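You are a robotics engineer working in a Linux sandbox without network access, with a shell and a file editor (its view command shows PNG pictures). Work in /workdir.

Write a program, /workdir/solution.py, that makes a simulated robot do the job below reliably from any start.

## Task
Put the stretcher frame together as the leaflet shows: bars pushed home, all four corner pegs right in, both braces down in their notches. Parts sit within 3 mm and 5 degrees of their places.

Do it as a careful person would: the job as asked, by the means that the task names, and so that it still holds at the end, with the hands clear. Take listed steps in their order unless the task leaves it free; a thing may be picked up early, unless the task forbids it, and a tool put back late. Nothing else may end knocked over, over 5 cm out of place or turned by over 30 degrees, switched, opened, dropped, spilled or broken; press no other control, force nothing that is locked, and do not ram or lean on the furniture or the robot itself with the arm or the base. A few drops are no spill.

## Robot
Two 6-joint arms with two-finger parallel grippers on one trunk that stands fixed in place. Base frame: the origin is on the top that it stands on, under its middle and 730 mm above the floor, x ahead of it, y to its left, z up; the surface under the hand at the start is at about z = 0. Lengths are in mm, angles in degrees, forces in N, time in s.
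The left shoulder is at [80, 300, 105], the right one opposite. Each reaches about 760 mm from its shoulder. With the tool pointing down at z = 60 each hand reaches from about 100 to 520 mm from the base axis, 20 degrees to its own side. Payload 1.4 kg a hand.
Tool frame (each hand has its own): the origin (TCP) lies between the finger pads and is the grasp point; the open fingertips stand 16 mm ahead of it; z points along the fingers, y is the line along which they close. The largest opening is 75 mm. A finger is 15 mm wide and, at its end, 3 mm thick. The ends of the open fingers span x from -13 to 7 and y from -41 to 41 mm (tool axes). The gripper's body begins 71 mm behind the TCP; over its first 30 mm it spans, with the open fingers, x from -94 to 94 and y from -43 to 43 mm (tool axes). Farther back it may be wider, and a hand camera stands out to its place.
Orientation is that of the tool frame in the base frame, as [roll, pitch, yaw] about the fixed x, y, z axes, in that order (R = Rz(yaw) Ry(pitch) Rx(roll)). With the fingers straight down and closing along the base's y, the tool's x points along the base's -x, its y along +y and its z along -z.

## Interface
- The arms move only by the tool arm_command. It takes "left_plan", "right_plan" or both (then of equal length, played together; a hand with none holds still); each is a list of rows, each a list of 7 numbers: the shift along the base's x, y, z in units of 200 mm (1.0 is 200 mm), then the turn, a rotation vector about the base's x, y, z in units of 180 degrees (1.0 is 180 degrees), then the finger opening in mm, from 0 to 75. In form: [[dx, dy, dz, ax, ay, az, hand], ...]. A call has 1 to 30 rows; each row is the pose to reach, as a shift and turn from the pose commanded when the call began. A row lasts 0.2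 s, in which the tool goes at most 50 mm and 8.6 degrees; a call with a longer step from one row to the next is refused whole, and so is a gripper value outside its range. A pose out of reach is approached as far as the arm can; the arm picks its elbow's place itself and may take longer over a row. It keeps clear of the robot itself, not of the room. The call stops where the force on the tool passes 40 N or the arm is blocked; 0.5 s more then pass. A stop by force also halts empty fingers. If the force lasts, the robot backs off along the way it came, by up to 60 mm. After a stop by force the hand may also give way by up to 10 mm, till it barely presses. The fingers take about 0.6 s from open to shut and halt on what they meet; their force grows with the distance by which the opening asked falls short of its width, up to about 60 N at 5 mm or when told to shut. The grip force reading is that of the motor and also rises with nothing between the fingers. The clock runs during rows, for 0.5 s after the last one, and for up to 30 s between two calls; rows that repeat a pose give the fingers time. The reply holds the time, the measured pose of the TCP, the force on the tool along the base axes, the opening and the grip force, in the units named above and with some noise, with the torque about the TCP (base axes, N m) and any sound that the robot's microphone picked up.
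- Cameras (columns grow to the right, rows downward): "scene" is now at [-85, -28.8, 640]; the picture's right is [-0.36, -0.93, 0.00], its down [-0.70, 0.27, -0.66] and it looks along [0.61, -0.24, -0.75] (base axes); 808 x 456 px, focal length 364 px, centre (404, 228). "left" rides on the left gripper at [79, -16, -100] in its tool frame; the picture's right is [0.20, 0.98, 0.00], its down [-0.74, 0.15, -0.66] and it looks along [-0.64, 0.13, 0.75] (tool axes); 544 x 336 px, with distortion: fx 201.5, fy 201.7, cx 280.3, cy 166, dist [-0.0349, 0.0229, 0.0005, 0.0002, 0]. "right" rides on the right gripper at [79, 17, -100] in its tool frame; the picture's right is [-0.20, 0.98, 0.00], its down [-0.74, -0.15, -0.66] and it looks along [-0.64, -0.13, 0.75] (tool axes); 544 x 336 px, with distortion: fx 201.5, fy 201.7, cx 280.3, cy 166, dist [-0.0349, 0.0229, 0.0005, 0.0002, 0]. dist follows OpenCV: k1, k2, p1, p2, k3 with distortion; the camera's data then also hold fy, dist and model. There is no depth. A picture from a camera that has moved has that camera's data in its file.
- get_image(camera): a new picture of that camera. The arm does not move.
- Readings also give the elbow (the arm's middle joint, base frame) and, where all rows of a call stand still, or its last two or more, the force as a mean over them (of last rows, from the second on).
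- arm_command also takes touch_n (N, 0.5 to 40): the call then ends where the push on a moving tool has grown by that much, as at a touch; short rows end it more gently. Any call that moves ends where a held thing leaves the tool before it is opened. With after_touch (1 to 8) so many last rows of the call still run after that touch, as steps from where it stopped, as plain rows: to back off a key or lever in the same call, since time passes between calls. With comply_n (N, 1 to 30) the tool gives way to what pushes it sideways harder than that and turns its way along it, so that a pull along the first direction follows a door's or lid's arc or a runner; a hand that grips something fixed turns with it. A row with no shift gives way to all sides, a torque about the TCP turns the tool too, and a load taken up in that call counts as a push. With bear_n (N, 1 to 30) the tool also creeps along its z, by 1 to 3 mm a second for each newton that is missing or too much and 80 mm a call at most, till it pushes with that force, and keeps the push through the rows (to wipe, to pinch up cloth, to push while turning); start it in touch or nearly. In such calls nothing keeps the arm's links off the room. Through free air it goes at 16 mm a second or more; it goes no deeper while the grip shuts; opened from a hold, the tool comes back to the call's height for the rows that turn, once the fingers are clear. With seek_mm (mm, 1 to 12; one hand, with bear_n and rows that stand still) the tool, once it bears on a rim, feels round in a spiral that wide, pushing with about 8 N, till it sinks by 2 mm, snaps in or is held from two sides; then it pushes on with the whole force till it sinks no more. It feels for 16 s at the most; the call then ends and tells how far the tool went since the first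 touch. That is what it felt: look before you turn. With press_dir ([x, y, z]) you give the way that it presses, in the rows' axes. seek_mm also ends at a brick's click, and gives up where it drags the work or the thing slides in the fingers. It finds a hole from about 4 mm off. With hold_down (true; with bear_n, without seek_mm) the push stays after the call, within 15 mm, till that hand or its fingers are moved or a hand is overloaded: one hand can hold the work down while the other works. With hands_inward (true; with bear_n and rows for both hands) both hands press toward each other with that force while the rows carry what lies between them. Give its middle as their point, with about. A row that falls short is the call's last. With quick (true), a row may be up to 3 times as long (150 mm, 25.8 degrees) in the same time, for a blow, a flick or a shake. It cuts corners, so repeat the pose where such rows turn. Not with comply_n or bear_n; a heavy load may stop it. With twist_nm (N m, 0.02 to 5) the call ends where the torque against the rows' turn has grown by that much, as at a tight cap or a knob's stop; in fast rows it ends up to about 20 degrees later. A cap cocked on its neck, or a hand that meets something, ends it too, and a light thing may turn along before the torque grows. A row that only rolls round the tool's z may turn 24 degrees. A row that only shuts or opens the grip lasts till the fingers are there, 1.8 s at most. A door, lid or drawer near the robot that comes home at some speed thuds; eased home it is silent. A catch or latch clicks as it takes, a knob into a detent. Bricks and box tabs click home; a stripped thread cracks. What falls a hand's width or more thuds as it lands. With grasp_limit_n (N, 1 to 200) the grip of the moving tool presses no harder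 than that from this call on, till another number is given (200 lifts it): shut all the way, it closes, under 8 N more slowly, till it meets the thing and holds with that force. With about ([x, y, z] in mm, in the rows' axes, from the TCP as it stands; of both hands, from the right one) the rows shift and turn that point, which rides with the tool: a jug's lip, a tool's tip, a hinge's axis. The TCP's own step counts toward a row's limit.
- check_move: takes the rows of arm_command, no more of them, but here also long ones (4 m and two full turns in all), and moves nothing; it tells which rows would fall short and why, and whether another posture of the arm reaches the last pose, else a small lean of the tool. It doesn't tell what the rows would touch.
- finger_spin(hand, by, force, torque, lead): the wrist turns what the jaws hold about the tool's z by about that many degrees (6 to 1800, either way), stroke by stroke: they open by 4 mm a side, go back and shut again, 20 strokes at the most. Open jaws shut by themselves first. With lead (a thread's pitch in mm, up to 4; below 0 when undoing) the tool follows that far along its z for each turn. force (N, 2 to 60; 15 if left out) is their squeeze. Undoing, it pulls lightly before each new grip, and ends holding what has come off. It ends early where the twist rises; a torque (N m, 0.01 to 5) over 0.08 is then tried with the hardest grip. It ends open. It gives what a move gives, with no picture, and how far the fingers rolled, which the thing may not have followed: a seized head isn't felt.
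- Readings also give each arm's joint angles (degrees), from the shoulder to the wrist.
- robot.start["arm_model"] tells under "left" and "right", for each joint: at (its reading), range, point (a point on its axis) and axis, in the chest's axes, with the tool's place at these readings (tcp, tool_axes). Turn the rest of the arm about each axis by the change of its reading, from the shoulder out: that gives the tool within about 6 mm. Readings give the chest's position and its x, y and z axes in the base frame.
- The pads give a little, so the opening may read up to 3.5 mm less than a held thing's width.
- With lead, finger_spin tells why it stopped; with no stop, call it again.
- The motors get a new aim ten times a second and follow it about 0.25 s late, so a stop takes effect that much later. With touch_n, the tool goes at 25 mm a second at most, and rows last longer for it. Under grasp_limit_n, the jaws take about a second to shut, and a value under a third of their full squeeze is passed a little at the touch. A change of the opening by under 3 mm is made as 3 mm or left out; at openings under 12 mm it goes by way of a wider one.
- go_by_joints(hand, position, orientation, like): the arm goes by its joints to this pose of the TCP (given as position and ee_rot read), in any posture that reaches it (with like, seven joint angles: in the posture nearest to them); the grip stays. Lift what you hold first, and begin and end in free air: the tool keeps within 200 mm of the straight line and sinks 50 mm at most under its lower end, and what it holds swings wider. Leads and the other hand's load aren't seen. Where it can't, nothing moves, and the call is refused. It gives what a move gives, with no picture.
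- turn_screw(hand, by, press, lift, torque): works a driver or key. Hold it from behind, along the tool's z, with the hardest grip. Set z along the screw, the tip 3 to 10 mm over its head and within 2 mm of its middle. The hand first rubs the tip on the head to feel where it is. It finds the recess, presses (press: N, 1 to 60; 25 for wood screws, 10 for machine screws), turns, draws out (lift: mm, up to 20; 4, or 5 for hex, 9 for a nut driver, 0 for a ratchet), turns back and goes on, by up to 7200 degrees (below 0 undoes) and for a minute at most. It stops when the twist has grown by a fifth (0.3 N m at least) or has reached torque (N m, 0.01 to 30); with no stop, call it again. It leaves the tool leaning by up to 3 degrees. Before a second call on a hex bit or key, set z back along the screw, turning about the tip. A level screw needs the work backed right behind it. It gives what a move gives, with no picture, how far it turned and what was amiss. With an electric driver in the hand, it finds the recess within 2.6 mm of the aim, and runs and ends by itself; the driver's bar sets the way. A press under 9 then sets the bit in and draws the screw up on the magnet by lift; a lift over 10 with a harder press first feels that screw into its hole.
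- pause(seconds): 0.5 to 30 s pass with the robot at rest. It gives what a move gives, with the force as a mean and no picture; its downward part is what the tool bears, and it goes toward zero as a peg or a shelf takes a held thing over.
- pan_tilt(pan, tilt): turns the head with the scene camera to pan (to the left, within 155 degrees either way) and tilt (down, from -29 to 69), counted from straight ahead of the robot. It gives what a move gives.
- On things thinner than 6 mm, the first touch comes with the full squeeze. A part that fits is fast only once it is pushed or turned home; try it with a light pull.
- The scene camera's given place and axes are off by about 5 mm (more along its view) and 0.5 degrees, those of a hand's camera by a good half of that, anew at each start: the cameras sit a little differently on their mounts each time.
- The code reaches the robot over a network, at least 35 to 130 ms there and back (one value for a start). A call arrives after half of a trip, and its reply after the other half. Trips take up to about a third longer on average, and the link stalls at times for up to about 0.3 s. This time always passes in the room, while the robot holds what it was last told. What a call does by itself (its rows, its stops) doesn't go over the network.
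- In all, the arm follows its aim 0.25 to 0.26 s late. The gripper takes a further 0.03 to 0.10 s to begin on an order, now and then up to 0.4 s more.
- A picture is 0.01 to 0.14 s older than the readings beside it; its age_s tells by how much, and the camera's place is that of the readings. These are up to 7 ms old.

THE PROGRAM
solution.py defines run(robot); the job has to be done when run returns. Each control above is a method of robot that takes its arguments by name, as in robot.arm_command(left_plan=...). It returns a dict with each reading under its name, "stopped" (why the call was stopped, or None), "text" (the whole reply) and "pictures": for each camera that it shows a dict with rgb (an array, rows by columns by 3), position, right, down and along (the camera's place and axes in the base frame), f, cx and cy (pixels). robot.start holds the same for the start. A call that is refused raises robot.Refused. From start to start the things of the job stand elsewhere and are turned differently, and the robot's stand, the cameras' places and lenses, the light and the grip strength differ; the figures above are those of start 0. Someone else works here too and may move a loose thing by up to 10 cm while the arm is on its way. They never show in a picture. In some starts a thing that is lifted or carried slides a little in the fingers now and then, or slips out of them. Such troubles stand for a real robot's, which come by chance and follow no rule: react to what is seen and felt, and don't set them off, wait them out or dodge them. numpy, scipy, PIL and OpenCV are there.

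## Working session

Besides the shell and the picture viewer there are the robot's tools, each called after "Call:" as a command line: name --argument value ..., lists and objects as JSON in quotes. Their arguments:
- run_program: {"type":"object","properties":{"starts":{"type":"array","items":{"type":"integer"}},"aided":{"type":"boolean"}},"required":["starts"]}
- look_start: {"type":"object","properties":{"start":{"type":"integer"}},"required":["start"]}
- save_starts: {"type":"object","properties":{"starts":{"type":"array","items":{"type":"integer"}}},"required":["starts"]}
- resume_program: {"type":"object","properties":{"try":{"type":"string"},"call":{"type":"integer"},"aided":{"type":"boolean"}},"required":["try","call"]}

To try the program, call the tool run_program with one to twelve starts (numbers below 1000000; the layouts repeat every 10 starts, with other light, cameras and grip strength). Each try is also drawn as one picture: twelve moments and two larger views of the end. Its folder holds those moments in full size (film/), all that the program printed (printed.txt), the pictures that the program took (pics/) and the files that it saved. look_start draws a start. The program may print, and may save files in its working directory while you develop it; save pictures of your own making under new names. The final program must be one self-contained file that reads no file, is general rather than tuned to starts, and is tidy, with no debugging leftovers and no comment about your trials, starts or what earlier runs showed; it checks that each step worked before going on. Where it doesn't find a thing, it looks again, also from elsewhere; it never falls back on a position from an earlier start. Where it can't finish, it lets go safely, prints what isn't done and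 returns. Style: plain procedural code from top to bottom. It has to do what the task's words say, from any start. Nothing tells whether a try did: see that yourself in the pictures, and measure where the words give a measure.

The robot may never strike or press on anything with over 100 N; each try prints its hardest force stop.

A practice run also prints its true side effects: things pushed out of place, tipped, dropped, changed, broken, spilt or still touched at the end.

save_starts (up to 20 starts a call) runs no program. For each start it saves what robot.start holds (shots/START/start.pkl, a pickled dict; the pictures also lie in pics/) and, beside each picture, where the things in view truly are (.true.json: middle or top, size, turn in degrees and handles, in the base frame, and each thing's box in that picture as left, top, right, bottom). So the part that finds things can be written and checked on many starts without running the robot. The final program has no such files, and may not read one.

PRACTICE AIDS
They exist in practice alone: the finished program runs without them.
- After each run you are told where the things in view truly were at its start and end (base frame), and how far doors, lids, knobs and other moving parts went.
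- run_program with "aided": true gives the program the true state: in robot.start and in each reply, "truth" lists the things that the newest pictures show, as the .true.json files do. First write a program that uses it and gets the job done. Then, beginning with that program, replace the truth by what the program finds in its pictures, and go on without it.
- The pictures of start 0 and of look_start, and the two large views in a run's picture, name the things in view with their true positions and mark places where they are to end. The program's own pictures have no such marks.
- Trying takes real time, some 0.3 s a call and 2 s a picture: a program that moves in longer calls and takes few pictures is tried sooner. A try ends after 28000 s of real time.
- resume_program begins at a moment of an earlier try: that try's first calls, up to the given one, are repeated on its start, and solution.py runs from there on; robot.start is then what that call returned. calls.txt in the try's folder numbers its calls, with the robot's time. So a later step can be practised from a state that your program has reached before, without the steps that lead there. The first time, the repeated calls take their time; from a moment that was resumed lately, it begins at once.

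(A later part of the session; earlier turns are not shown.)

```bash
cd /workdir; cat src/70_job.py src/80_run.py
```

```text
# ---------------------------------------------------------------- the frame as it stands
# The frame's axes are those of the first long bar: x along it, y toward the second one.

PEG_SOCKETS = (-75, -25, 25, 75)
TENON = 36  # how far a bar slides to get home


def home_of(work, part):
    return work.first.pose @ part.home


def off_from(part, goal):
    """The part's pose in the goal's frame; it is the same end for end, so the nearer way round is taken."""
    if part.pose[:3, 0] @ goal[:3, 0] < 0:
        part.pose = part.pose @ HALF_TURN
    return inverse(goal) @ part.pose


def off_home(work, part):
    return off_from(part, home_of(work, part))


def at_home(work, part, slack):
    """Whether the part is in its place to within the slack along each of the frame's axes."""
    off = part.home @ off_home(work, part) - part.home
    return not part.lost and not part.held and (np.abs(off[:3, 3]) < slack).all() and np.abs(off[:3, :3]).max() < np.radians(3)


def mouth_of(part, x):
    return place_of(part.pose, (x, 0, SIZES[part.kind][2]))


def peg_in(work, part, x):
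    """The peg that stands in this hole of the part, or None."""
    return next((peg for peg in work.pegs if peg.seat and peg.seat[0] is part and peg.seat[1][0, 3] == x), None)


def pegged(work, bar, side):
    """Whether the corner of this long and this short bar has its peg right in."""
    peg = peg_in(work, bar, side.home[0, 3])
    return peg is not None and peg.seat[1][2, 3] == BAR_TOP


def joined(work, bar):
    return any(bar in corner and pegged(work, *corner) for corner in work.corners) or at_home(work, bar, (12 if bar is work.second else 8, 4, 2.5))


def holes_of(work, bar, side):
    """The places of a corner's hole in the long bar and of that in the short bar's tenon, both at the height of the bars' top."""
    return mouth_of(bar, side.home[0, 3]), mouth_of(side, bar.home[1, 3] - SHORT_HOLE)


def joint_gap(work, bar, side):
    """How far the tenon is out of the slot sideways, and how far its shoulder stands off."""
    top, tenon = holes_of(work, bar, side)
    return (tenon - top) @ work.first.pose[:3, :2] * np.sign((side.home[0, 3], SHORT_HOLE - bar.home[1, 3]))


def look_over(work, *needed):
    """Looks at the frame from two places above it."""
    for x in sorted((-50, 50), key=lambda x: norm(place_of(work.first.pose, (x, 0, 0)) - work.arm.read[:3, 3])):
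        rise(work)
        work.arm.grip = 12.
        glide(work.arm, work.first.pose @ flat_pose(x, 45, 105, 90) @ pose(rotation=DOWN), 25)
        look(work, work.first, *needed)
    DEBUG_FRAME(work)


def look_along(work, *needed):
    """Looks along the line of the short bars' notches, between the open fingers."""
    arm = work.arm
    rise(work)
    arm.grip = 75.
    posts = [work.first.pose @ flat_pose(0, SHORT_HOLE, 95, yaw) @ pose((-80, -arm.mount[1, 3], 0), DOWN) for yaw in (0, 180)]
    glide(arm, max(posts, key=lambda post: reach_to(arm, post)), 25)
    look(work, *needed)
    DEBUG_FRAME(work)


# ---------------------------------------------------------------- the bars

def hangs_on(work, part, other):
    """Whether a bar is joined, at least part of the way, to one that comes before it."""
    pair = (other, part) in work.corners[:2] or (part, other) in work.corners[2:]
    return pair and not any(bar.held or bar.lost or bar.pose[2, 3] > BOARD_TOP + 3 for bar in (part, other)) and overlap(part, other)


def carry(work, part, goal, needed, best=-26):
    """Takes a bar or brace to the pose on the board that `goal` gives; joints are drawn apart before it is lifted."""
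    for other in work.bars:
        if hangs_on(work, other, part):
            put_aside(work, other)
    tenons_in = any(hangs_on(work, part, other) for other in work.bars)
    way = take(work, part, goal(), best, 30)
    if tenons_in:
        glide(work.arm, pose((TENON + 4) * work.first.pose[:3, 1]) @ true_pose(work.arm), 3, False)
    lower(work, lambda: goal() @ way, needed)
    lay_flat(part)
    rise(work)
    look(work, *needed, part)


def put_aside(work, part):
    """Lays a bar or brace across the board beside the frame, where there is room."""
    spots = [work.board.pose @ flat_pose(s * x, 0, BOARD_TOP, 90) for x in range(220, 411, 10) for s in (-1, 1)]
    others = others_than(work, part)
    for margin in (30, 20, 8):
        for spot in sorted(spots, key=lambda spot: norm(spot[:3, 3] - part.pose[:3, 3])):
            if not any(overlap(replace(part, pose=spot), other, margin) for other in others) and plan_carry(work, part, part.pose, spot, -26, 30):
                return carry(work, part, lambda: spot, [])
    raise Trouble(f"there is no room to put the {part.kind} aside")


def make_room(work, part, *places):
    """Puts aside what lies loose where the part has to go."""
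    for other in work.bars + work.braces:
        if other is not part and not joined(work, other) and any(overlap(replace(part, pose=place), other, 20) for place in places):
            if part.held:
                put_aside(work, part)
            put_aside(work, other)


def first_bar_spot(work):
    """Along the board's near edge, near enough for the arm to reach the second long bar's place."""
    foot = place_of(inverse(work.board.pose), work.arm.points[0])
    return work.board.pose @ flat_pose(0, np.clip(foot[1] - 215, 125, 154), BOARD_TOP, 180)


def first_bar_laid(work):
    off = off_from(work.first, first_bar_spot(work))
    in_place = abs(off[0, 3]) < 25 and abs(off[1, 3]) < 12 and abs(off[2, 3]) < 2 and abs(yaw_of(off)) < 5
    return not work.first.held and (in_place or any(hangs_on(work, side, work.first) for side in work.sides))


def lay_first_bar(work):
    make_room(work, work.first, first_bar_spot(work))
    carry(work, work.first, lambda: first_bar_spot(work), [])


def push_side(work, bar, along, way, distance, opening):
    """Pushes a short bar toward the frame's middle (way 1) or away from it (-1)."""
    side = -way * np.sign(bar.home[0, 3])
    square = lambda: pose(place_of(bar.pose, (along, side * BAR_HALF, 0)), home_of(work, bar)[:3, :3] @ turn(Z, side * 90))
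    push(work, bar, square, distance, opening)
    unsettle(work.bars + work.braces, 1.5, .7)


def fit_short_bar(work, bar):
    """Lays the bar before its slot and slides it home by its notch; its far end is left a little wide, to meet the second long bar."""
    side = -np.sign(bar.home[0, 3])
    before_slot = lambda: home_of(work, bar) @ flat_pose(TENON + 6, side * 1.8, 0, side * .3)
    make_room(work, bar, home_of(work, bar), before_slot())
    for _ in range(6):
        off = off_home(work, bar)
        near, far = side * place_of(off, [(-SHORT_HOLE, 0, 0), (SHORT_HOLE, 0, 0)])[:, 1]
        lined_up = -.8 < near < 6 and abs(far - near) < 6 and -2 < off[0, 3] < TENON + 20 and abs(off[2, 3]) < 2
        if bar.held or not lined_up:
            carry(work, bar, before_slot, [work.first], -68)
            continue
        if off[0, 3] > 1.5:
            square = lambda: pose(place_of(bar.pose, (-NOTCH_HALF, 0, 0)), home_of(work, bar)[:3, :3] @ turn(Z, side * .3))
            push(work, bar, square, off[0, 3] + 2, 20, NOTCH_FLOOR + 3, 2.8)
            unsettle([work.first, bar], 1.5, .6)
        elif far < .5:
            push_side(work, bar, 55, -1, 3 - far, 20)
        elif near + far > 5:
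            push_side(work, bar, -30 if near > far else 30, 1, (near + far) / 2 - 1, 40)
        else:
            return
        look_over(work, bar)
    raise Trouble("a short bar doesn't go home in the first long bar")


def push_second_bar(work, distance):
    bar = work.second
    square = lambda: pose(place_of(bar.pose, (0, BAR_HALF, 0)), work.first.pose[:3, :3] @ turn(Z, 90))
    push(work, bar, square, distance)
    unsettle(work.bars + work.braces, 1.5, .5)


def fit_second_bar(work):
    """Lays the bar before both tenons and slides it onto them."""
    bar = work.second
    middle = lambda: np.mean([place_of(inverse(work.first.pose) @ side.pose, (SHORT_HOLE, 0, 0))[0] for side in work.sides])
    before_tenons = lambda: home_of(work, bar) @ pose((middle(), TENON + 5, 0))
    make_room(work, bar, home_of(work, bar), before_tenons())
    for _ in range(7):
        off, wide = off_home(work, bar), [joint_gap(work, bar, side)[0] for side in work.sides]
        lined_up = abs(off[0, 3] - middle()) < 4 and abs(yaw_of(off)) < 3 and -3 < off[1, 3] < TENON + 20 and abs(off[2, 3]) < 2
        DEBUG_NOTE("second", xyy(off), "wide", np.array(wide))
        if bar.held or not lined_up:
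            carry(work, bar, before_tenons, work.sides)
            continue
        if off[1, 3] < 2:
            return
        if min(wide) < -1.2 and off[1, 3] > TENON - 6:
            push_side(work, work.sides[np.argmin(wide)], 55, -1, 2 - min(wide), 20)
        else:
            push_second_bar(work, off[1, 3] + 4)
        look_over(work, bar)
    raise Trouble("the second long bar doesn't go home")


def true_up(work, most_skew=1.2):
    """Pushes the bars together where a joint gapes, and the frame square."""
    look_over(work)
    for _ in range(5):
        wide, drawn = np.reshape([joint_gap(work, *corner) for corner in work.corners], (2, 2, 2)).T
        skew = off_home(work, work.second)[0, 3]
        DEBUG_NOTE("gaps", wide.ravel(), drawn.ravel(), round(skew, 1))
        if wide.max() > 1.2:
            near, far = wide[wide.max(1).argmax()]
            push_side(work, work.sides[wide.max(1).argmax()], np.clip(20 * (far - near), -30, 30), 1, max(near, far) + 2.5, 60)
        elif abs(skew) > most_skew:
            push_side(work, work.sides[int(skew > 0)], 58, 1, .8 * abs(skew) + 3, 20)
        elif drawn.max() > 1.2 or drawn.sum(1).max() > 1.5:
            push_second_bar(work, drawn.sum(1).max() + 4)
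        else:
            return
        look_over(work)


# ---------------------------------------------------------------- the pegs

def upright(arm, place):
    """The tool's pose that holds the peg in it upright at this place, the hand facing away from the arm's foot."""
    tool = inverse(arm.in_hand)
    return flat_pose(*place, bearing_of(arm, place) - np.degrees(np.arctan2(-tool[0, 1], tool[1, 1]))) @ tool


def take_peg(work, peg, hole):
    arm = work.arm
    for bend in ELBOW_BENDS:
        for tilt in range(15, 47, 3):
            at = lambda place: flat_pose(*place, bearing_of(arm, place)) @ grasp_pose(2, tilt, 2)
            if can_carry(arm, at(peg.pose[:3, 3]), at(hole), 36, bend):
                DEBUG_NOTE("peg tilt", tilt, bend)
                return pick_up(work, peg, inverse(peg.pose) @ at(peg.pose[:3, 3]))
    raise Trouble("a peg is out of reach")


def seat_peg(peg, part, x, proud):
    peg.seat = (part, pose((x, 0, SIZES[part.kind][2] + proud * (proud > 1.5))))


def proudness(arm, peg, part, x):
    """How far the peg's head stands off the part, by where the line of sight through it passes the hole's axis."""
    eye, head = place_of(inverse(part.pose), [(true_pose(arm) @ arm.mount)[:3, 3], place_of(peg.pose, HEAD_TOP / 2 * Z)])
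    ray = head - eye
    return eye[2] + ray[2] * ((x, 0) - eye[:2]) @ ray[:2] / norm(ray[:2]) ** 2 - SIZES[part.kind][2] - HEAD_TOP / 2


def spot_peg(work, peg, part, x, guesses):
    """Tells whether the peg shows in this hole of the part, about as proud as one of the guesses."""
    last = peg.pose
    for proud in guesses:
        seat_peg(peg, part, x, proud)
        with suppress(Trouble):
            look(work, peg)
            DEBUG_NOTE("proud", round(proudness(work.arm, peg, part, x), 1), peg.seen)
            seat_peg(peg, part, x, proudness(work.arm, peg, part, x))
            return True
    peg.pose, peg.seat, peg.lost = last, None, True
    return False


def stand_peg(work, part, x, aside=lambda: 0):
    """Twists the peg in the hand into a hole of the part; `aside` gives how far the hole's depth lies off its mouth."""
    arm, peg = work.arm, work.arm.load
    mouth = lambda: mouth_of(part, x)
    outward = turn(Z, bearing_of(arm, mouth()))[:, 0]
    aim = lambda mm, beyond=0: upright(arm, mouth() + mm * Z + beyond * outward - PEG_TIP)
    tip = lambda: place_of(true_pose(arm) @ arm.in_hand, PEG_TIP) - mouth()
    entered = lambda: norm(tip()[:2]) < 9 and tip()[2] < -4.5
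    bring(work, aim, [part])
    for beyond in (0, 0, 3.5, -3.5, 7, -7):  # the camera judges distance least well
        if not entered():
            glide(arm, aim(5, beyond), 4)
            look(work, part)
            servo(work, lambda: aim(2.5, beyond), [part], (.6, .6, 1.2, 2, 2, 3), place_of(arm.in_hand, PEG_TIP))
            DEBUG_NOTE("hover", tip())
            sink(work, tip()[2] + 4.5)
            DEBUG_STROKE(tip()[2] + 19.3, arm.force)
        proud = work_in(arm, upright(arm, mouth() + aside() / 2), place_of(arm.in_hand, PEG_TIP), 9)
        DEBUG_NOTE("peg")
        if proud > 8:
            look(work, part)
        if entered():
            break
    else:
        raise Trouble("a peg doesn't find its hole")
    let_go(work)
    seat_peg(peg, part, x, proud)
    unsettle(work.bars, 1, .4)
    rise(work)
    if not spot_peg(work, peg, part, x, (proud, 0, 10)):
        raise Trouble("a peg doesn't stand in its hole")


def fit_peg(work, bar, side):
    true_up(work, 3)
    spare = [peg for peg in work.pegs if peg.seat and peg.seat[0] is work.holder]
    peg = peg_in(work, bar, side.home[0, 3]) or min(spare, key=lambda peg: norm(peg.pose[:3, 3] - work.arm.points[0]), default=None)
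    if peg is None:
        raise Trouble("a peg is nowhere to be seen")
    take_peg(work, peg, holes_of(work, bar, side)[0])
    stand_peg(work, bar, side.home[0, 3], lambda: np.diff(holes_of(work, bar, side), axis=0)[0])


# ---------------------------------------------------------------- a peg that has fallen

ON_ITS_SIDE = pose((-HEAD_TOP / 2, 0, HEAD_RADIUS), turn(Y, 90))  # a peg that lies with its head on the origin and its tip toward -x
ON_ITS_HEAD = pose(HEAD_TOP * Z, turn(Y, 180))
SLANT = inverse(ON_ITS_SIDE) @ grasp_pose(.5, -36, 1.5)  # the grasp on a lying peg from which the hand can stand it up


def spot_fallen_peg(work, peg, head):
    """Tells whether the peg lies, or stands on its head, with its head about here."""
    arm, known = work.arm, [part for part in work.parts if not part.lost]
    look_from(work, head)
    look(work)
    view = hand_view(arm, arm.robot.get_image(camera=arm.hand)["pictures"][arm.hand], true_pose(arm))
    poses = [flat_pose(0, 0, 0, yaw) @ ON_ITS_SIDE for yaw in range(0, 360, 20)] + [ON_ITS_HEAD]
    guesses = [Part("peg", pose(head - HEAD_RADIUS * Z) @ T, lying(4, 12)) for T in poses]
    scores = [tally([view], known, [guess], True)[0] for guess in guesses]
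    DEBUG_NOTE("found spot", head, np.array(scores))
    if max(scores) > 2:
        peg.pose, peg.spread, peg.lost = guesses[np.argmax(scores)].pose, lying(2, 5), False
    return not peg.lost


def find_peg(work, peg):
    """Looks for a lost peg in the holes that should be free, and then over the board."""
< truncated lines 336-344 >
...EAREST and spot_fallen_peg(work, peg, head):
                return


def peg_beds(work):
    """Two poses for a lying peg inside the frame, in which the hand has room to take it at a slant."""
    return [work.first.pose @ flat_pose(0, SHORT_HOLE, 0, yaw) @ pose((-40, 0, 0)) @ ON_ITS_SIDE for yaw in (0, 180)]


def take_lying_peg(work, peg):
    """Takes it from above, across its head or end to end."""
    for tilt in range(0, 41, 10):
        for middle, yaw in ((0, 0), (0, 180), (PEG_TIP[2] / 2, 90), (PEG_TIP[2] / 2, -90)):
            grasp = inverse(ON_ITS_SIDE) @ flat_pose(middle, 0, 0, yaw) @ grasp_pose(0, tilt, 1.5)
            reached = reach_to(work.arm, peg.pose @ grasp, lifted(peg.pose @ grasp, 25)) > 3
            if reached and fingers_fit(work, peg, peg.pose, grasp) and max(reach_to(work.arm, bed @ grasp) for bed in peg_beds(work)) > 3:
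                return pick_up(work, peg, grasp)
    raise Trouble("the hand can't get at a peg that has fallen")


def regrasp_peg(work, peg):
    """Lays down the peg that lies across the fingers, and takes it again at a slant."""
    bed = max(peg_beds(work), key=lambda bed: reach_to(work.arm, bed @ inverse(work.arm.in_hand), bed @ SLANT))
    lower(work, lambda: bed, [])
    peg.spread = lying(3, 8)
    rise(work)
    look(work, peg)
    pick_up(work, peg, SLANT)


def put_peg_back(work):
    """Stands the peg that is in the hand in the holder."""
    arm = work.arm
    if arm.in_hand[:3, 2] @ grasp_pose(0, 32, 0)[2, :3] < .87:
        regrasp_peg(work, arm.load)
    free = [x for x in PEG_SOCKETS if not peg_in(work, work.holder, x)]
    stand_peg(work, work.holder, max(free, key=lambda x: reach_to(arm, upright(arm, mouth_of(work.holder, x)), bend=36)))


def retrieve_peg(work, peg):
    """Brings a fallen peg back to the holder; one that stands on its head is tipped over first."""
    if peg.pose[2, 2] < -.8:
        push(work, peg, lambda: flat_pose(*place_of(peg.pose, -10 * Z), bearing_of(work.arm, peg.pose[:3, 3])) @ pose(3.5 * X), 20, 0)
        peg.lost = True
        find_peg(work, peg)
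    if peg.lost or abs(peg.pose[2, 2]) > .8:
        raise Trouble("a peg that has fallen can't be taken as it is")
    take_lying_peg(work, peg)
    put_peg_back(work)


# ---------------------------------------------------------------- the braces
# A brace goes in rolled, so that its low edge finds the notches and then pushes them into line with it.
# The short one's strokes are lists of: mm along, mm toward the low side, height of the low edge, roll, and the rows that the step lasts.

HOVER = (0, -4, 13, 9, 0)
ENTER = [HOVER, (0, -4, 4, 9, 7), (-3, -1, 3.5, 9, 4), (3, 2, 3, 9, 5), (-3, 5, 2.5, 9, 5), (3, 6, 1.5, 8, 5), (0, 4, 1, 7, 4)]
SEAT = [(0, 2, 1, 4, 0), (1.5, 1.5, -2, 1, 5), (-1.5, 0, -3.5, 0, 5), (0, 0, -3.5, 0, 3)]
LAP_LEAD = 7  # the long brace enters this far off its place lengthwise, so that its full depth pushes the short brace's lap into line


def brace_goal(work, brace):
    """Where a brace has to go: on the line between its two notches, with its lap where the other brace crosses."""
    short = brace.kind == "short brace"
    a, b = (bar.pose[:3, 3] for bar in ((work.first, work.second) if short else work.sides))
    line = flat_pose(*(a + b)[:2] / 2, BOARD_TOP + BRACE_SEAT, np.degrees(np.arctan2(b[1] - a[1], b[0] - a[0])))
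    crossing = place_of(inverse(line), [part.pose[:3, 3] for part in (work.sides if short else work.braces[:1])]).mean(0)
    return line @ pose((crossing[0], 0, 0))


def brace_miss(work, brace):
    """How far each end of a brace is off its place: along, across and up."""
    ends = np.outer((-1, 1), (SIZES[brace.kind][0] / 2 - 18, 0, 0))
    return place_of(off_from(replace(brace), brace_goal(work, brace)), ends) - ends


def brace_down(work, brace):
    return not brace.held and not brace.lost and (np.abs(brace_miss(work, brace)) < (3.5, 2.2, 2.5)).all()


def check_brace(work, brace, height):
    """Looks how a brace lies that was left about so high over its seat."""
    unsettle(work.bars + work.braces, 2, .6)
    lay_flat(brace, BOARD_TOP + BRACE_SEAT + height)
    brace.spread = spread_about(brace.pose, spread_of(1.5, 1.5, 3, 1, 1.2, .4), brace)
    look_over(work, brace)
    DEBUG_NOTE("front", brace_miss(work, brace).ravel(), 'lap', brace_miss(work, work.braces[0])[0, 0].round(2))
    if brace_miss(work, brace)[:, 2].max() < 4:
        look_along(work, brace)
        DEBUG_NOTE("side", brace_miss(work, brace).ravel(), 'lap', brace_miss(work, work.braces[0])[0, 0].round(2))
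    if brace_down(work, brace):
        lay_flat(brace, BOARD_TOP + BRACE_SEAT)


def drag_frame(work, shift):
    for part in work.bars + [brace for brace in work.braces if brace_down(work, brace)]:
        part.pose = pose(shift * (1, 1, 0)) @ part.pose


def rolled(goal, side, along, across, height, roll, *_):
    """A brace's pose that is so far off its goal, and rolled about its lower edge on this side."""
    edge = pose((0, side * BRACE_HALF, 0))
    return goal @ pose((along, side * across, height)) @ edge @ pose(rotation=turn(X, -side * roll)) @ inverse(edge)


def sink_short_brace(work, brace, way, side):
    """One try at bringing the brace in the hand down into its notches."""
    arm = work.arm
    hover = lambda mm: lifted(rolled(brace_goal(work, brace) @ way, side, *HOVER), mm) @ inverse(arm.in_hand)
    bring(work, hover, [])
    glide(arm, hover(3), 4)
    look(work)
    servo(work, lambda: hover(0), [], (1.3, 1.3, 1.5, 1, .6, .45), arm.in_hand[:3, 3])
    goal = brace_goal(work, brace) @ way
    for steps in (ENTER, SEAT):
        rows = np.vstack([np.linspace(a, b, b[-1] + 1)[1:] for a, b in zip(steps, steps[1:])])
        ease(arm, [rolled(goal, side, *row) @ inverse(arm.in_hand) for row in rows])
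    drag_frame(work, (true_pose(arm) @ arm.in_hand - goal)[:3, 3])
    unsettle(work.bars, 2.5, .7)
    look(work)
    DEBUG_NOTE(brace.kind, brace_miss(work, brace).ravel(), 'frame moved', xyy(inverse(goal) @ brace_goal(work, brace) @ way))
    return brace_miss(work, brace)[:, 2].mean() < 3


def fit_short_brace(work, brace):
    arm = work.arm
    if not brace.held:
        true_up(work, 1.8)
        if overlap(work.braces[1], replace(brace, pose=home_of(work, brace))):
            put_aside(work, work.braces[1])
    way = take(work, brace, brace_goal(work, brace), -45, 40)
    hover = lambda side: rolled(brace_goal(work, brace) @ way, side, *HOVER) @ inverse(arm.in_hand)
    for side in 2 * sorted((-1, 1), key=lambda side: reach_to(arm, hover(side), bend=40) < 2):
        if reach_to(arm, hover(side)) > 1 and sink_short_brace(work, brace, way, side):
            let_go(work)
            return check_brace(work, brace, 0)
    put_aside(work, brace)
    raise Trouble("the short brace doesn't go down")


def tip_in(work, brace, favoured):
    """Lays the long brace on the frame just beside its notches, so that one edge tips into them, and sweeps the rest in with one finger.

    It is laid to the side to which the short brace's lap is off, or else to the favoured one."""
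    arm = work.arm
    way = take(work, brace, brace_goal(work, brace), -32, 40)
    lap = (inverse(brace_goal(work, brace)) @ work.braces[0].pose)[1, 3]
    aside = np.sign(lap + .3 * favoured) * (4.5 + .6 * abs(lap))
    lead = LAP_LEAD * np.sign((way @ inverse(arm.in_hand))[0, 3])
    DEBUG_NOTE("lap", round(lap, 2), "aside", round(aside, 1), "hand", round(inverse(arm.in_hand)[0, 3]))
    lower(work, lambda: brace_goal(work, brace) @ pose((lead, aside, BAR_TOP - BRACE_SEAT)) @ way, [])
    here, across = true_pose(arm), -np.sign(aside) * brace_goal(work, brace)[:3, 1]
    glide(arm, pose((FINGER_ROOM + abs(aside) + 5.5) * across - 3 * Z) @ here, 2.5, False)
    swept = (true_pose(arm) - here)[:3, 3] @ across - FINGER_ROOM
    glide(arm, pose(FINGER_ROOM * across - 3 * Z) @ here, 3, False)
    brace.pose = pose(swept * across) @ brace.pose
    drag_frame(work, max(swept - abs(aside), 0) * across)
    check_brace(work, brace, LAP_FLOOR)


def slide_onto_lap(work, brace):
    """Pushes the long brace's jutting end in, till its lap drops over the short brace."""
    along = off_from(brace, brace_goal(work, brace))[0, 3]
    end = lambda: flat_pose(*place_of(brace.pose, (np.sign(along) * SIZES[brace.kind][0] / 2, 0, 0))[:2], BOARD_TOP,
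                            yaw_of(brace_goal(work, brace)) + 180 * (along < 0))
    push(work, brace, end, abs(along) + 3.5, 8, NOTCH_FLOOR + 4)
    check_brace(work, brace, 2)


def fit_long_brace(work, brace):
    if not brace.held:
        true_up(work, 1.8)
    for attempt in range(7):
        along, across, up = brace_miss(work, brace).T
        if brace_down(work, brace):
            return
        if not brace.held and 2.5 < abs(along[0]) < 16 and np.abs(across).max() < 2.5 and up.mean() < 6.5:
            slide_onto_lap(work, brace)
        else:
            tip_in(work, brace, attempt and (-1) ** attempt * attempt)


# ---------------------------------------------------------------- the job

def sight_board(robot, arms):
    for pan in (None, -30., 0., -60., 30., 60.):
        if pan is not None:
            robot.pan_tilt(pan=pan, tilt=48.)
        board = find_board(scene_view(robot, arms))
        if board:
            board.spread = lying(0, 0)
            return board
    raise Trouble("the work board is nowhere to be seen")


def start_work(robot):
    """Finds the board and the parts, and gives each part its place in the frame."""
    arms = [new_arm(robot, hand) for hand in ("left", "right")]
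    board = sight_board(robot, arms)
    arm = min(arms, key=lambda a: norm(a.points[0] - board.pose[:3, 3]))
    arm.mount = fit_mount(robot.start["pictures"][arm.hand], arm.mount, arm.opening)
    work = SimpleNamespace(arm=arm, arms=arms, board=board, parts=[board])
    take_up_aim(arm)
    missing = ["long bar", "long bar", "short bar", "short bar", "long brace", "short brace", "holder"]
    for attempt in range(6):
        for part in find_parts(work, missing, attempt):
            work.parts.append(part)
            missing.remove(part.kind)
        if not missing:
            break
    else:
        raise Trouble(f"the {missing[0]} is nowhere to be seen")
    of_kind = lambda kind: [part for part in work.parts if part.kind == kind]
    work.first, work.second = sorted(of_kind("long bar"), key=lambda bar: norm(bar.pose[:3, 3] - first_bar_spot(work)[:3, 3]))
    work.sides = sorted(of_kind("short bar"), key=lambda bar: -place_of(inverse(board.pose), bar.pose[:3, 3])[0])
    work.bars, work.braces, work.holder = [work.first, *work.sides, work.second], of_kind("short brace") + of_kind("long brace"), of_kind("holder")[0]
    work.corners = [(bar, side) for bar in (work.first, work.second) for side in work.sides]
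    homes = [(0, 0, 0, 0), (-LONG_HOLE, SHORT_HOLE, 0, 90), (LONG_HOLE, SHORT_HOLE, 0, 90), (0, 2 * SHORT_HOLE, 0, 0),
             (0, SHORT_HOLE, BRACE_SEAT, 90), (0, SHORT_HOLE, BRACE_SEAT, 0)]
    for part, home in zip(work.bars + work.braces, homes):
        part.home = flat_pose(*home)
    sockets = [pose((x, 0, HOLDER_TOP)) for x in PEG_SOCKETS]
    work.pegs = [Part("peg", work.holder.pose @ socket, lying(1, 0), seat=(work.holder, socket)) for socket in sockets]
    work.parts += work.pegs
    return work


def get_bearings(work):
    """Sweeps the hand's camera over the board, to learn how far the arm's readings are off."""
    for bearing, reach in ((42, 330), (15, 270), (-15, 270), (-42, 330))[::1 if work.arm.q[0] > 0 else -1]:
        glide(work.arm, post(work, bearing, reach), 30)
        look(work)


def steps_left(work):
    """The leaflet's steps that aren't done, in their order: what is amiss, the parts that the hand may hold for it, and the step."""
    steps = [] if first_bar_laid(work) else [("the first long bar isn't laid out", [work.first], lay_first_bar)]
    steps += [("a short bar isn't home", [bar], fit_short_bar, bar) for bar in work.sides if not joined(work, bar)]
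    if not joined(work, work.second):
        steps.append(("the second long bar isn't home", [work.second], fit_second_bar))
    steps += [("a peg has fallen", [], retrieve_peg, peg) for peg in work.pegs if not (peg.seat or peg.lost or peg.held)]
    steps += [("a corner peg isn't in", [], fit_peg, *corner) for corner in work.corners if not pegged(work, *corner)]
    steps += [(f"the {brace.kind} isn't down", [brace], step, brace)
              for brace, step in zip(work.braces, (fit_short_brace, fit_long_brace)) if not brace_down(work, brace)]
    if not steps and not (at_home(work, work.second, 1.8) and all(at_home(work, part, 2.5) for part in work.sides + work.braces)):
        steps.append(("the frame isn't square", [], true_up))
    return steps


def empty_hand(work):
    if work.arm.load in work.pegs:
        put_peg_back(work)
    elif work.arm.load:
        put_aside(work, work.arm.load)


def recover(work):
    """After a mishap: backs off and looks for what has gone astray."""
    rise(work)
    take_up_aim(work.arm)
    find_lost(work)
    if not work.arm.load:
        get_bearings(work)
        for peg in work.pegs:
            if peg.lost:
                find_peg(work, peg)


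def assemble(work, mishaps):
    shaken = False
    for _ in range(40):
        try:
            if shaken:
                recover(work)
            elif not work.arm.learned:
                get_bearings(work)
            shaken = False
            find_lost(work)
            if not (steps := steps_left(work)):
                return
            DEBUG_STEP(work, steps[0][0])
            amiss, may_hold, step, *parts = steps[0]
            if work.arm.load not in may_hold:
                empty_hand(work)
            step(work, *parts)
            if steps[0] in steps_left(work):
                raise Trouble(amiss)
        except (Trouble, work.arm.robot.Refused) as trouble:
            print("Trouble:", trouble)
            shaken, mishaps = True, mishaps - 1
            if mishaps < 0:
                return


def stand_back(work):
    """Leaves the hand empty and high above the board's side."""
    arm = work.arm
    for last_resort in (False, True):
        try:
            if not last_resort:
                empty_hand(work)
            elif arm.load:
                sink(work, place_of(true_pose(arm) @ arm.in_hand, SHAPES[arm.load.kind].edges[:, :3])[:, 2].min() - BOARD_TOP - BAR_TOP)
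                let_go(work)
            rise(work)
            glide(arm, post(work, -42), 25)
            return
        except (Trouble, arm.robot.Refused) as trouble:
            print("Trouble:", trouble)


def run(robot):
    try:
        work = start_work(robot)
    except (Trouble, robot.Refused) as trouble:
        print(f"Nothing is done: {trouble}.")
        return
    assemble(work, mishaps=12)
    stand_back(work)
    left = [amiss for amiss, *_ in steps_left(work)]
    print(f"Not done: {'; '.join(left)}." if left else "The frame is together.")
```

```bash
cd /workdir; ls runs | tail -15; ls runs/047_start93 | head -30; cat dev/dbg.py; cat dev/e4.py; sed -n 330,348p src/70_job.py
```

```text
044_start64
045_start64
046_start64
047_start82
047_start83
047_start84
047_start86
047_start87
047_start89
047_start90
047_start91
047_start92
047_start93
047_start95
047_start98
calls.txt
ck_14.pkl
ck_174.pkl
ck_244.pkl
ck_339.pkl
ck_35.pkl
ck_469.pkl
ck_503.pkl
ck_553.pkl
ck_599.pkl
ck_651.pkl
film
film.png
log.pkl
looks.pkl
looks.txt
ov
pics
printed.txt
solution.py


import pickle, os, copy
np.set_printoptions(precision=1,suppress=True,linewidth=220)
class Log:
    def __init__(s, robot):
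        s.r=robot; s.start=robot.start; s.Refused=robot.Refused; s.f=open('log.pkl','wb'); Log.n=0
        pickle.dump(('start',{},robot.start),s.f); s.f.flush()
    def __getattr__(s,name):
        def call(**kw):
            r=getattr(s.r,name)(**kw); Log.n+=1
            pickle.dump((name,kw,{k:v for k,v in r.items() if k!='pictures' or kw.get('camera')=='scene'}),s.f); s.f.flush()
            return r
        return call
def overlay(view,s=2):
    im=cv2.resize(view.rgb.astype(np.uint8)[:,:,::-1],None,fx=s,fy=s,interpolation=cv2.INTER_CUBIC)
    if hasattr(view,'debug'):
        samples,offsets,match,motion,step,good=view.debug
        px=samples.pixels+samples.normals*(motion@step)[:,None]
        for p,g,w in zip(px,good,samples.weight):
            cv2.circle(im,tuple(np.round(((p+.5)*s-.5)*8).astype(int)),7,((0,200,0) if w>.5 else (200,200,0)) if g else (0,0,255),-1,cv2.LINE_AA,3)
    return im
def NAME(work,p):
    if not hasattr(work,'pegs'): return p.kind
    for n,q in zip(['A','S0','S1','B','sb','lb','h','p0','p1','p2','p3','bd'],work.bars+work.braces+[work.holder]+work.pegs+[work.board]):
        if q is p: return n
    return p.kind
def DEBUG(work,view,parts,d,picture=None):
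    arm=work.arm
    if picture is not None:
        with open('looks.pkl','ab') as f: pickle.dump((Log.n,{**picture,'rgb':cv2.imencode('.jpg',picture['rgb'],[1,97])[1]},view.camera,[{**vars(p),'seat':None,'name':NAME(work,p)} for p in parts],arm.mount,arm.opening,d,error_spread(arm)),f)
    os.makedirs('ov',exist_ok=True)
    cv2.imwrite(f'ov/{Log.n:04d}.jpg',overlay(view),[1,85])
    with open('looks.txt','a') as f: print(f'  [{Log.n}] look',d,' '.join(f'{NAME(work,p)}:{p.seen:.0f}/{p.share:.1f}' for p in parts if p.seen>12),file=f)
def xyy(T): return np.r_[T[:2,3],yaw_of(T)]
def DEBUG_FRAME(work):
    print('frame A',xyy(work.first.pose),*[f'{NAME(work,p)} {xyy(o).round(2).tolist()}' for p in work.bars[1:]+work.braces for o in [off_home(work,p)] if norm(o[:3,3])<70])
_print=print; LOUD=False
def print(*a,**k):
    if 'file' in k: return _print(*a,**k)
    if str(a[0]).startswith(('Trouble','Not','The frame','found')) or LOUD: _print(f'[{Log.n}]',*a)
    with open('looks.txt','a') as f: _print(f'[{Log.n}]',*a,file=f)
def SAVE(work,name):
    robots=[a.robot for a in work.arms]
    for a in work.arms: a.robot=None
    ids={id(p):i for i,p in enumerate(work.parts)}
    class P(pickle.Pickler):
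        def persistent_id(s,o): return ids.get(id(o))
    with open(f'ck_{name}.pkl','wb') as f:
        pickle.dump(len(ids),f); P(f).dump((Log.n,work,[vars(p) for p in work.parts]))
    for a,r in zip(work.arms,robots): a.robot=r
def LOAD(robot,path):
    f=open(path,'rb'); parts=[Part(None,None,None) for _ in range(pickle.load(f))]
    class U(pickle.Unpickler):
        def persistent_load(s,i): return parts[i]
    Log.n,work,fields=U(f).load()
    for p,v in zip(parts,fields): vars(p).update(v)
    for a in work.arms: a.robot=robot
    return work
def DEBUG_TRIM(arm,step,way,aim):
    with open('trims.pkl','ab') as f: pickle.dump((Log.n,arm.q,arm.aim,arm.way,arm.taken_up,arm.lag.copy(),step,aim),f)
STROKES=[]
def DEBUG_STROKE(h,f): STROKES.append(f'{h:.1f}({f[2]:.0f})')
def DEBUG_NOTE(*a):
    print(*a,*STROKES); STROKES.clear()
def DEBUG_STEP(work,name):
    with open('looks.txt','a') as f: _print(f'[{Log.n}] STEP',name,file=f)
    SAVE(work,str(Log.n))

_run=run
class Capped(Log):
    def __getattr__(s,name):
        call=Log.__getattr__(s,name)
        def c(**kw):
            r=call(**kw)
            if r.get('time',0)>2300: raise SystemExit('time cap')
            return r
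        return c
def run(robot):
    robot=Capped(robot); _run(robot); robot.get_image(camera='scene')
        peg.pose, peg.spread, peg.lost = guesses[np.argmax(scores)].pose, lying(2, 5), False
    return not peg.lost


def find_peg(work, peg):
    """Looks for a lost peg in the holes that should be free, and then over the board."""
    holes = [(bar, side.home[0, 3]) for bar, side in work.corners] + [(work.holder, x) for x in PEG_SOCKETS]
    for hole in sorted(holes, key=lambda hole: norm(mouth_of(*hole) - peg.pose[:3, 3])):
        if not peg_in(work, *hole):
            look_from(work, mouth_of(*hole))
            if spot_peg(work, peg, *hole, (0, 10)):
                return
    for attempt in range(1, 4):
        for head in dark_spots(*survey(work, attempt), peg.pose[:3, 3]):
            if norm((head - work.arm.points[0])[:2]) > NEAREST and spot_fallen_peg(work, peg, head):
                return


def peg_beds(work):
```

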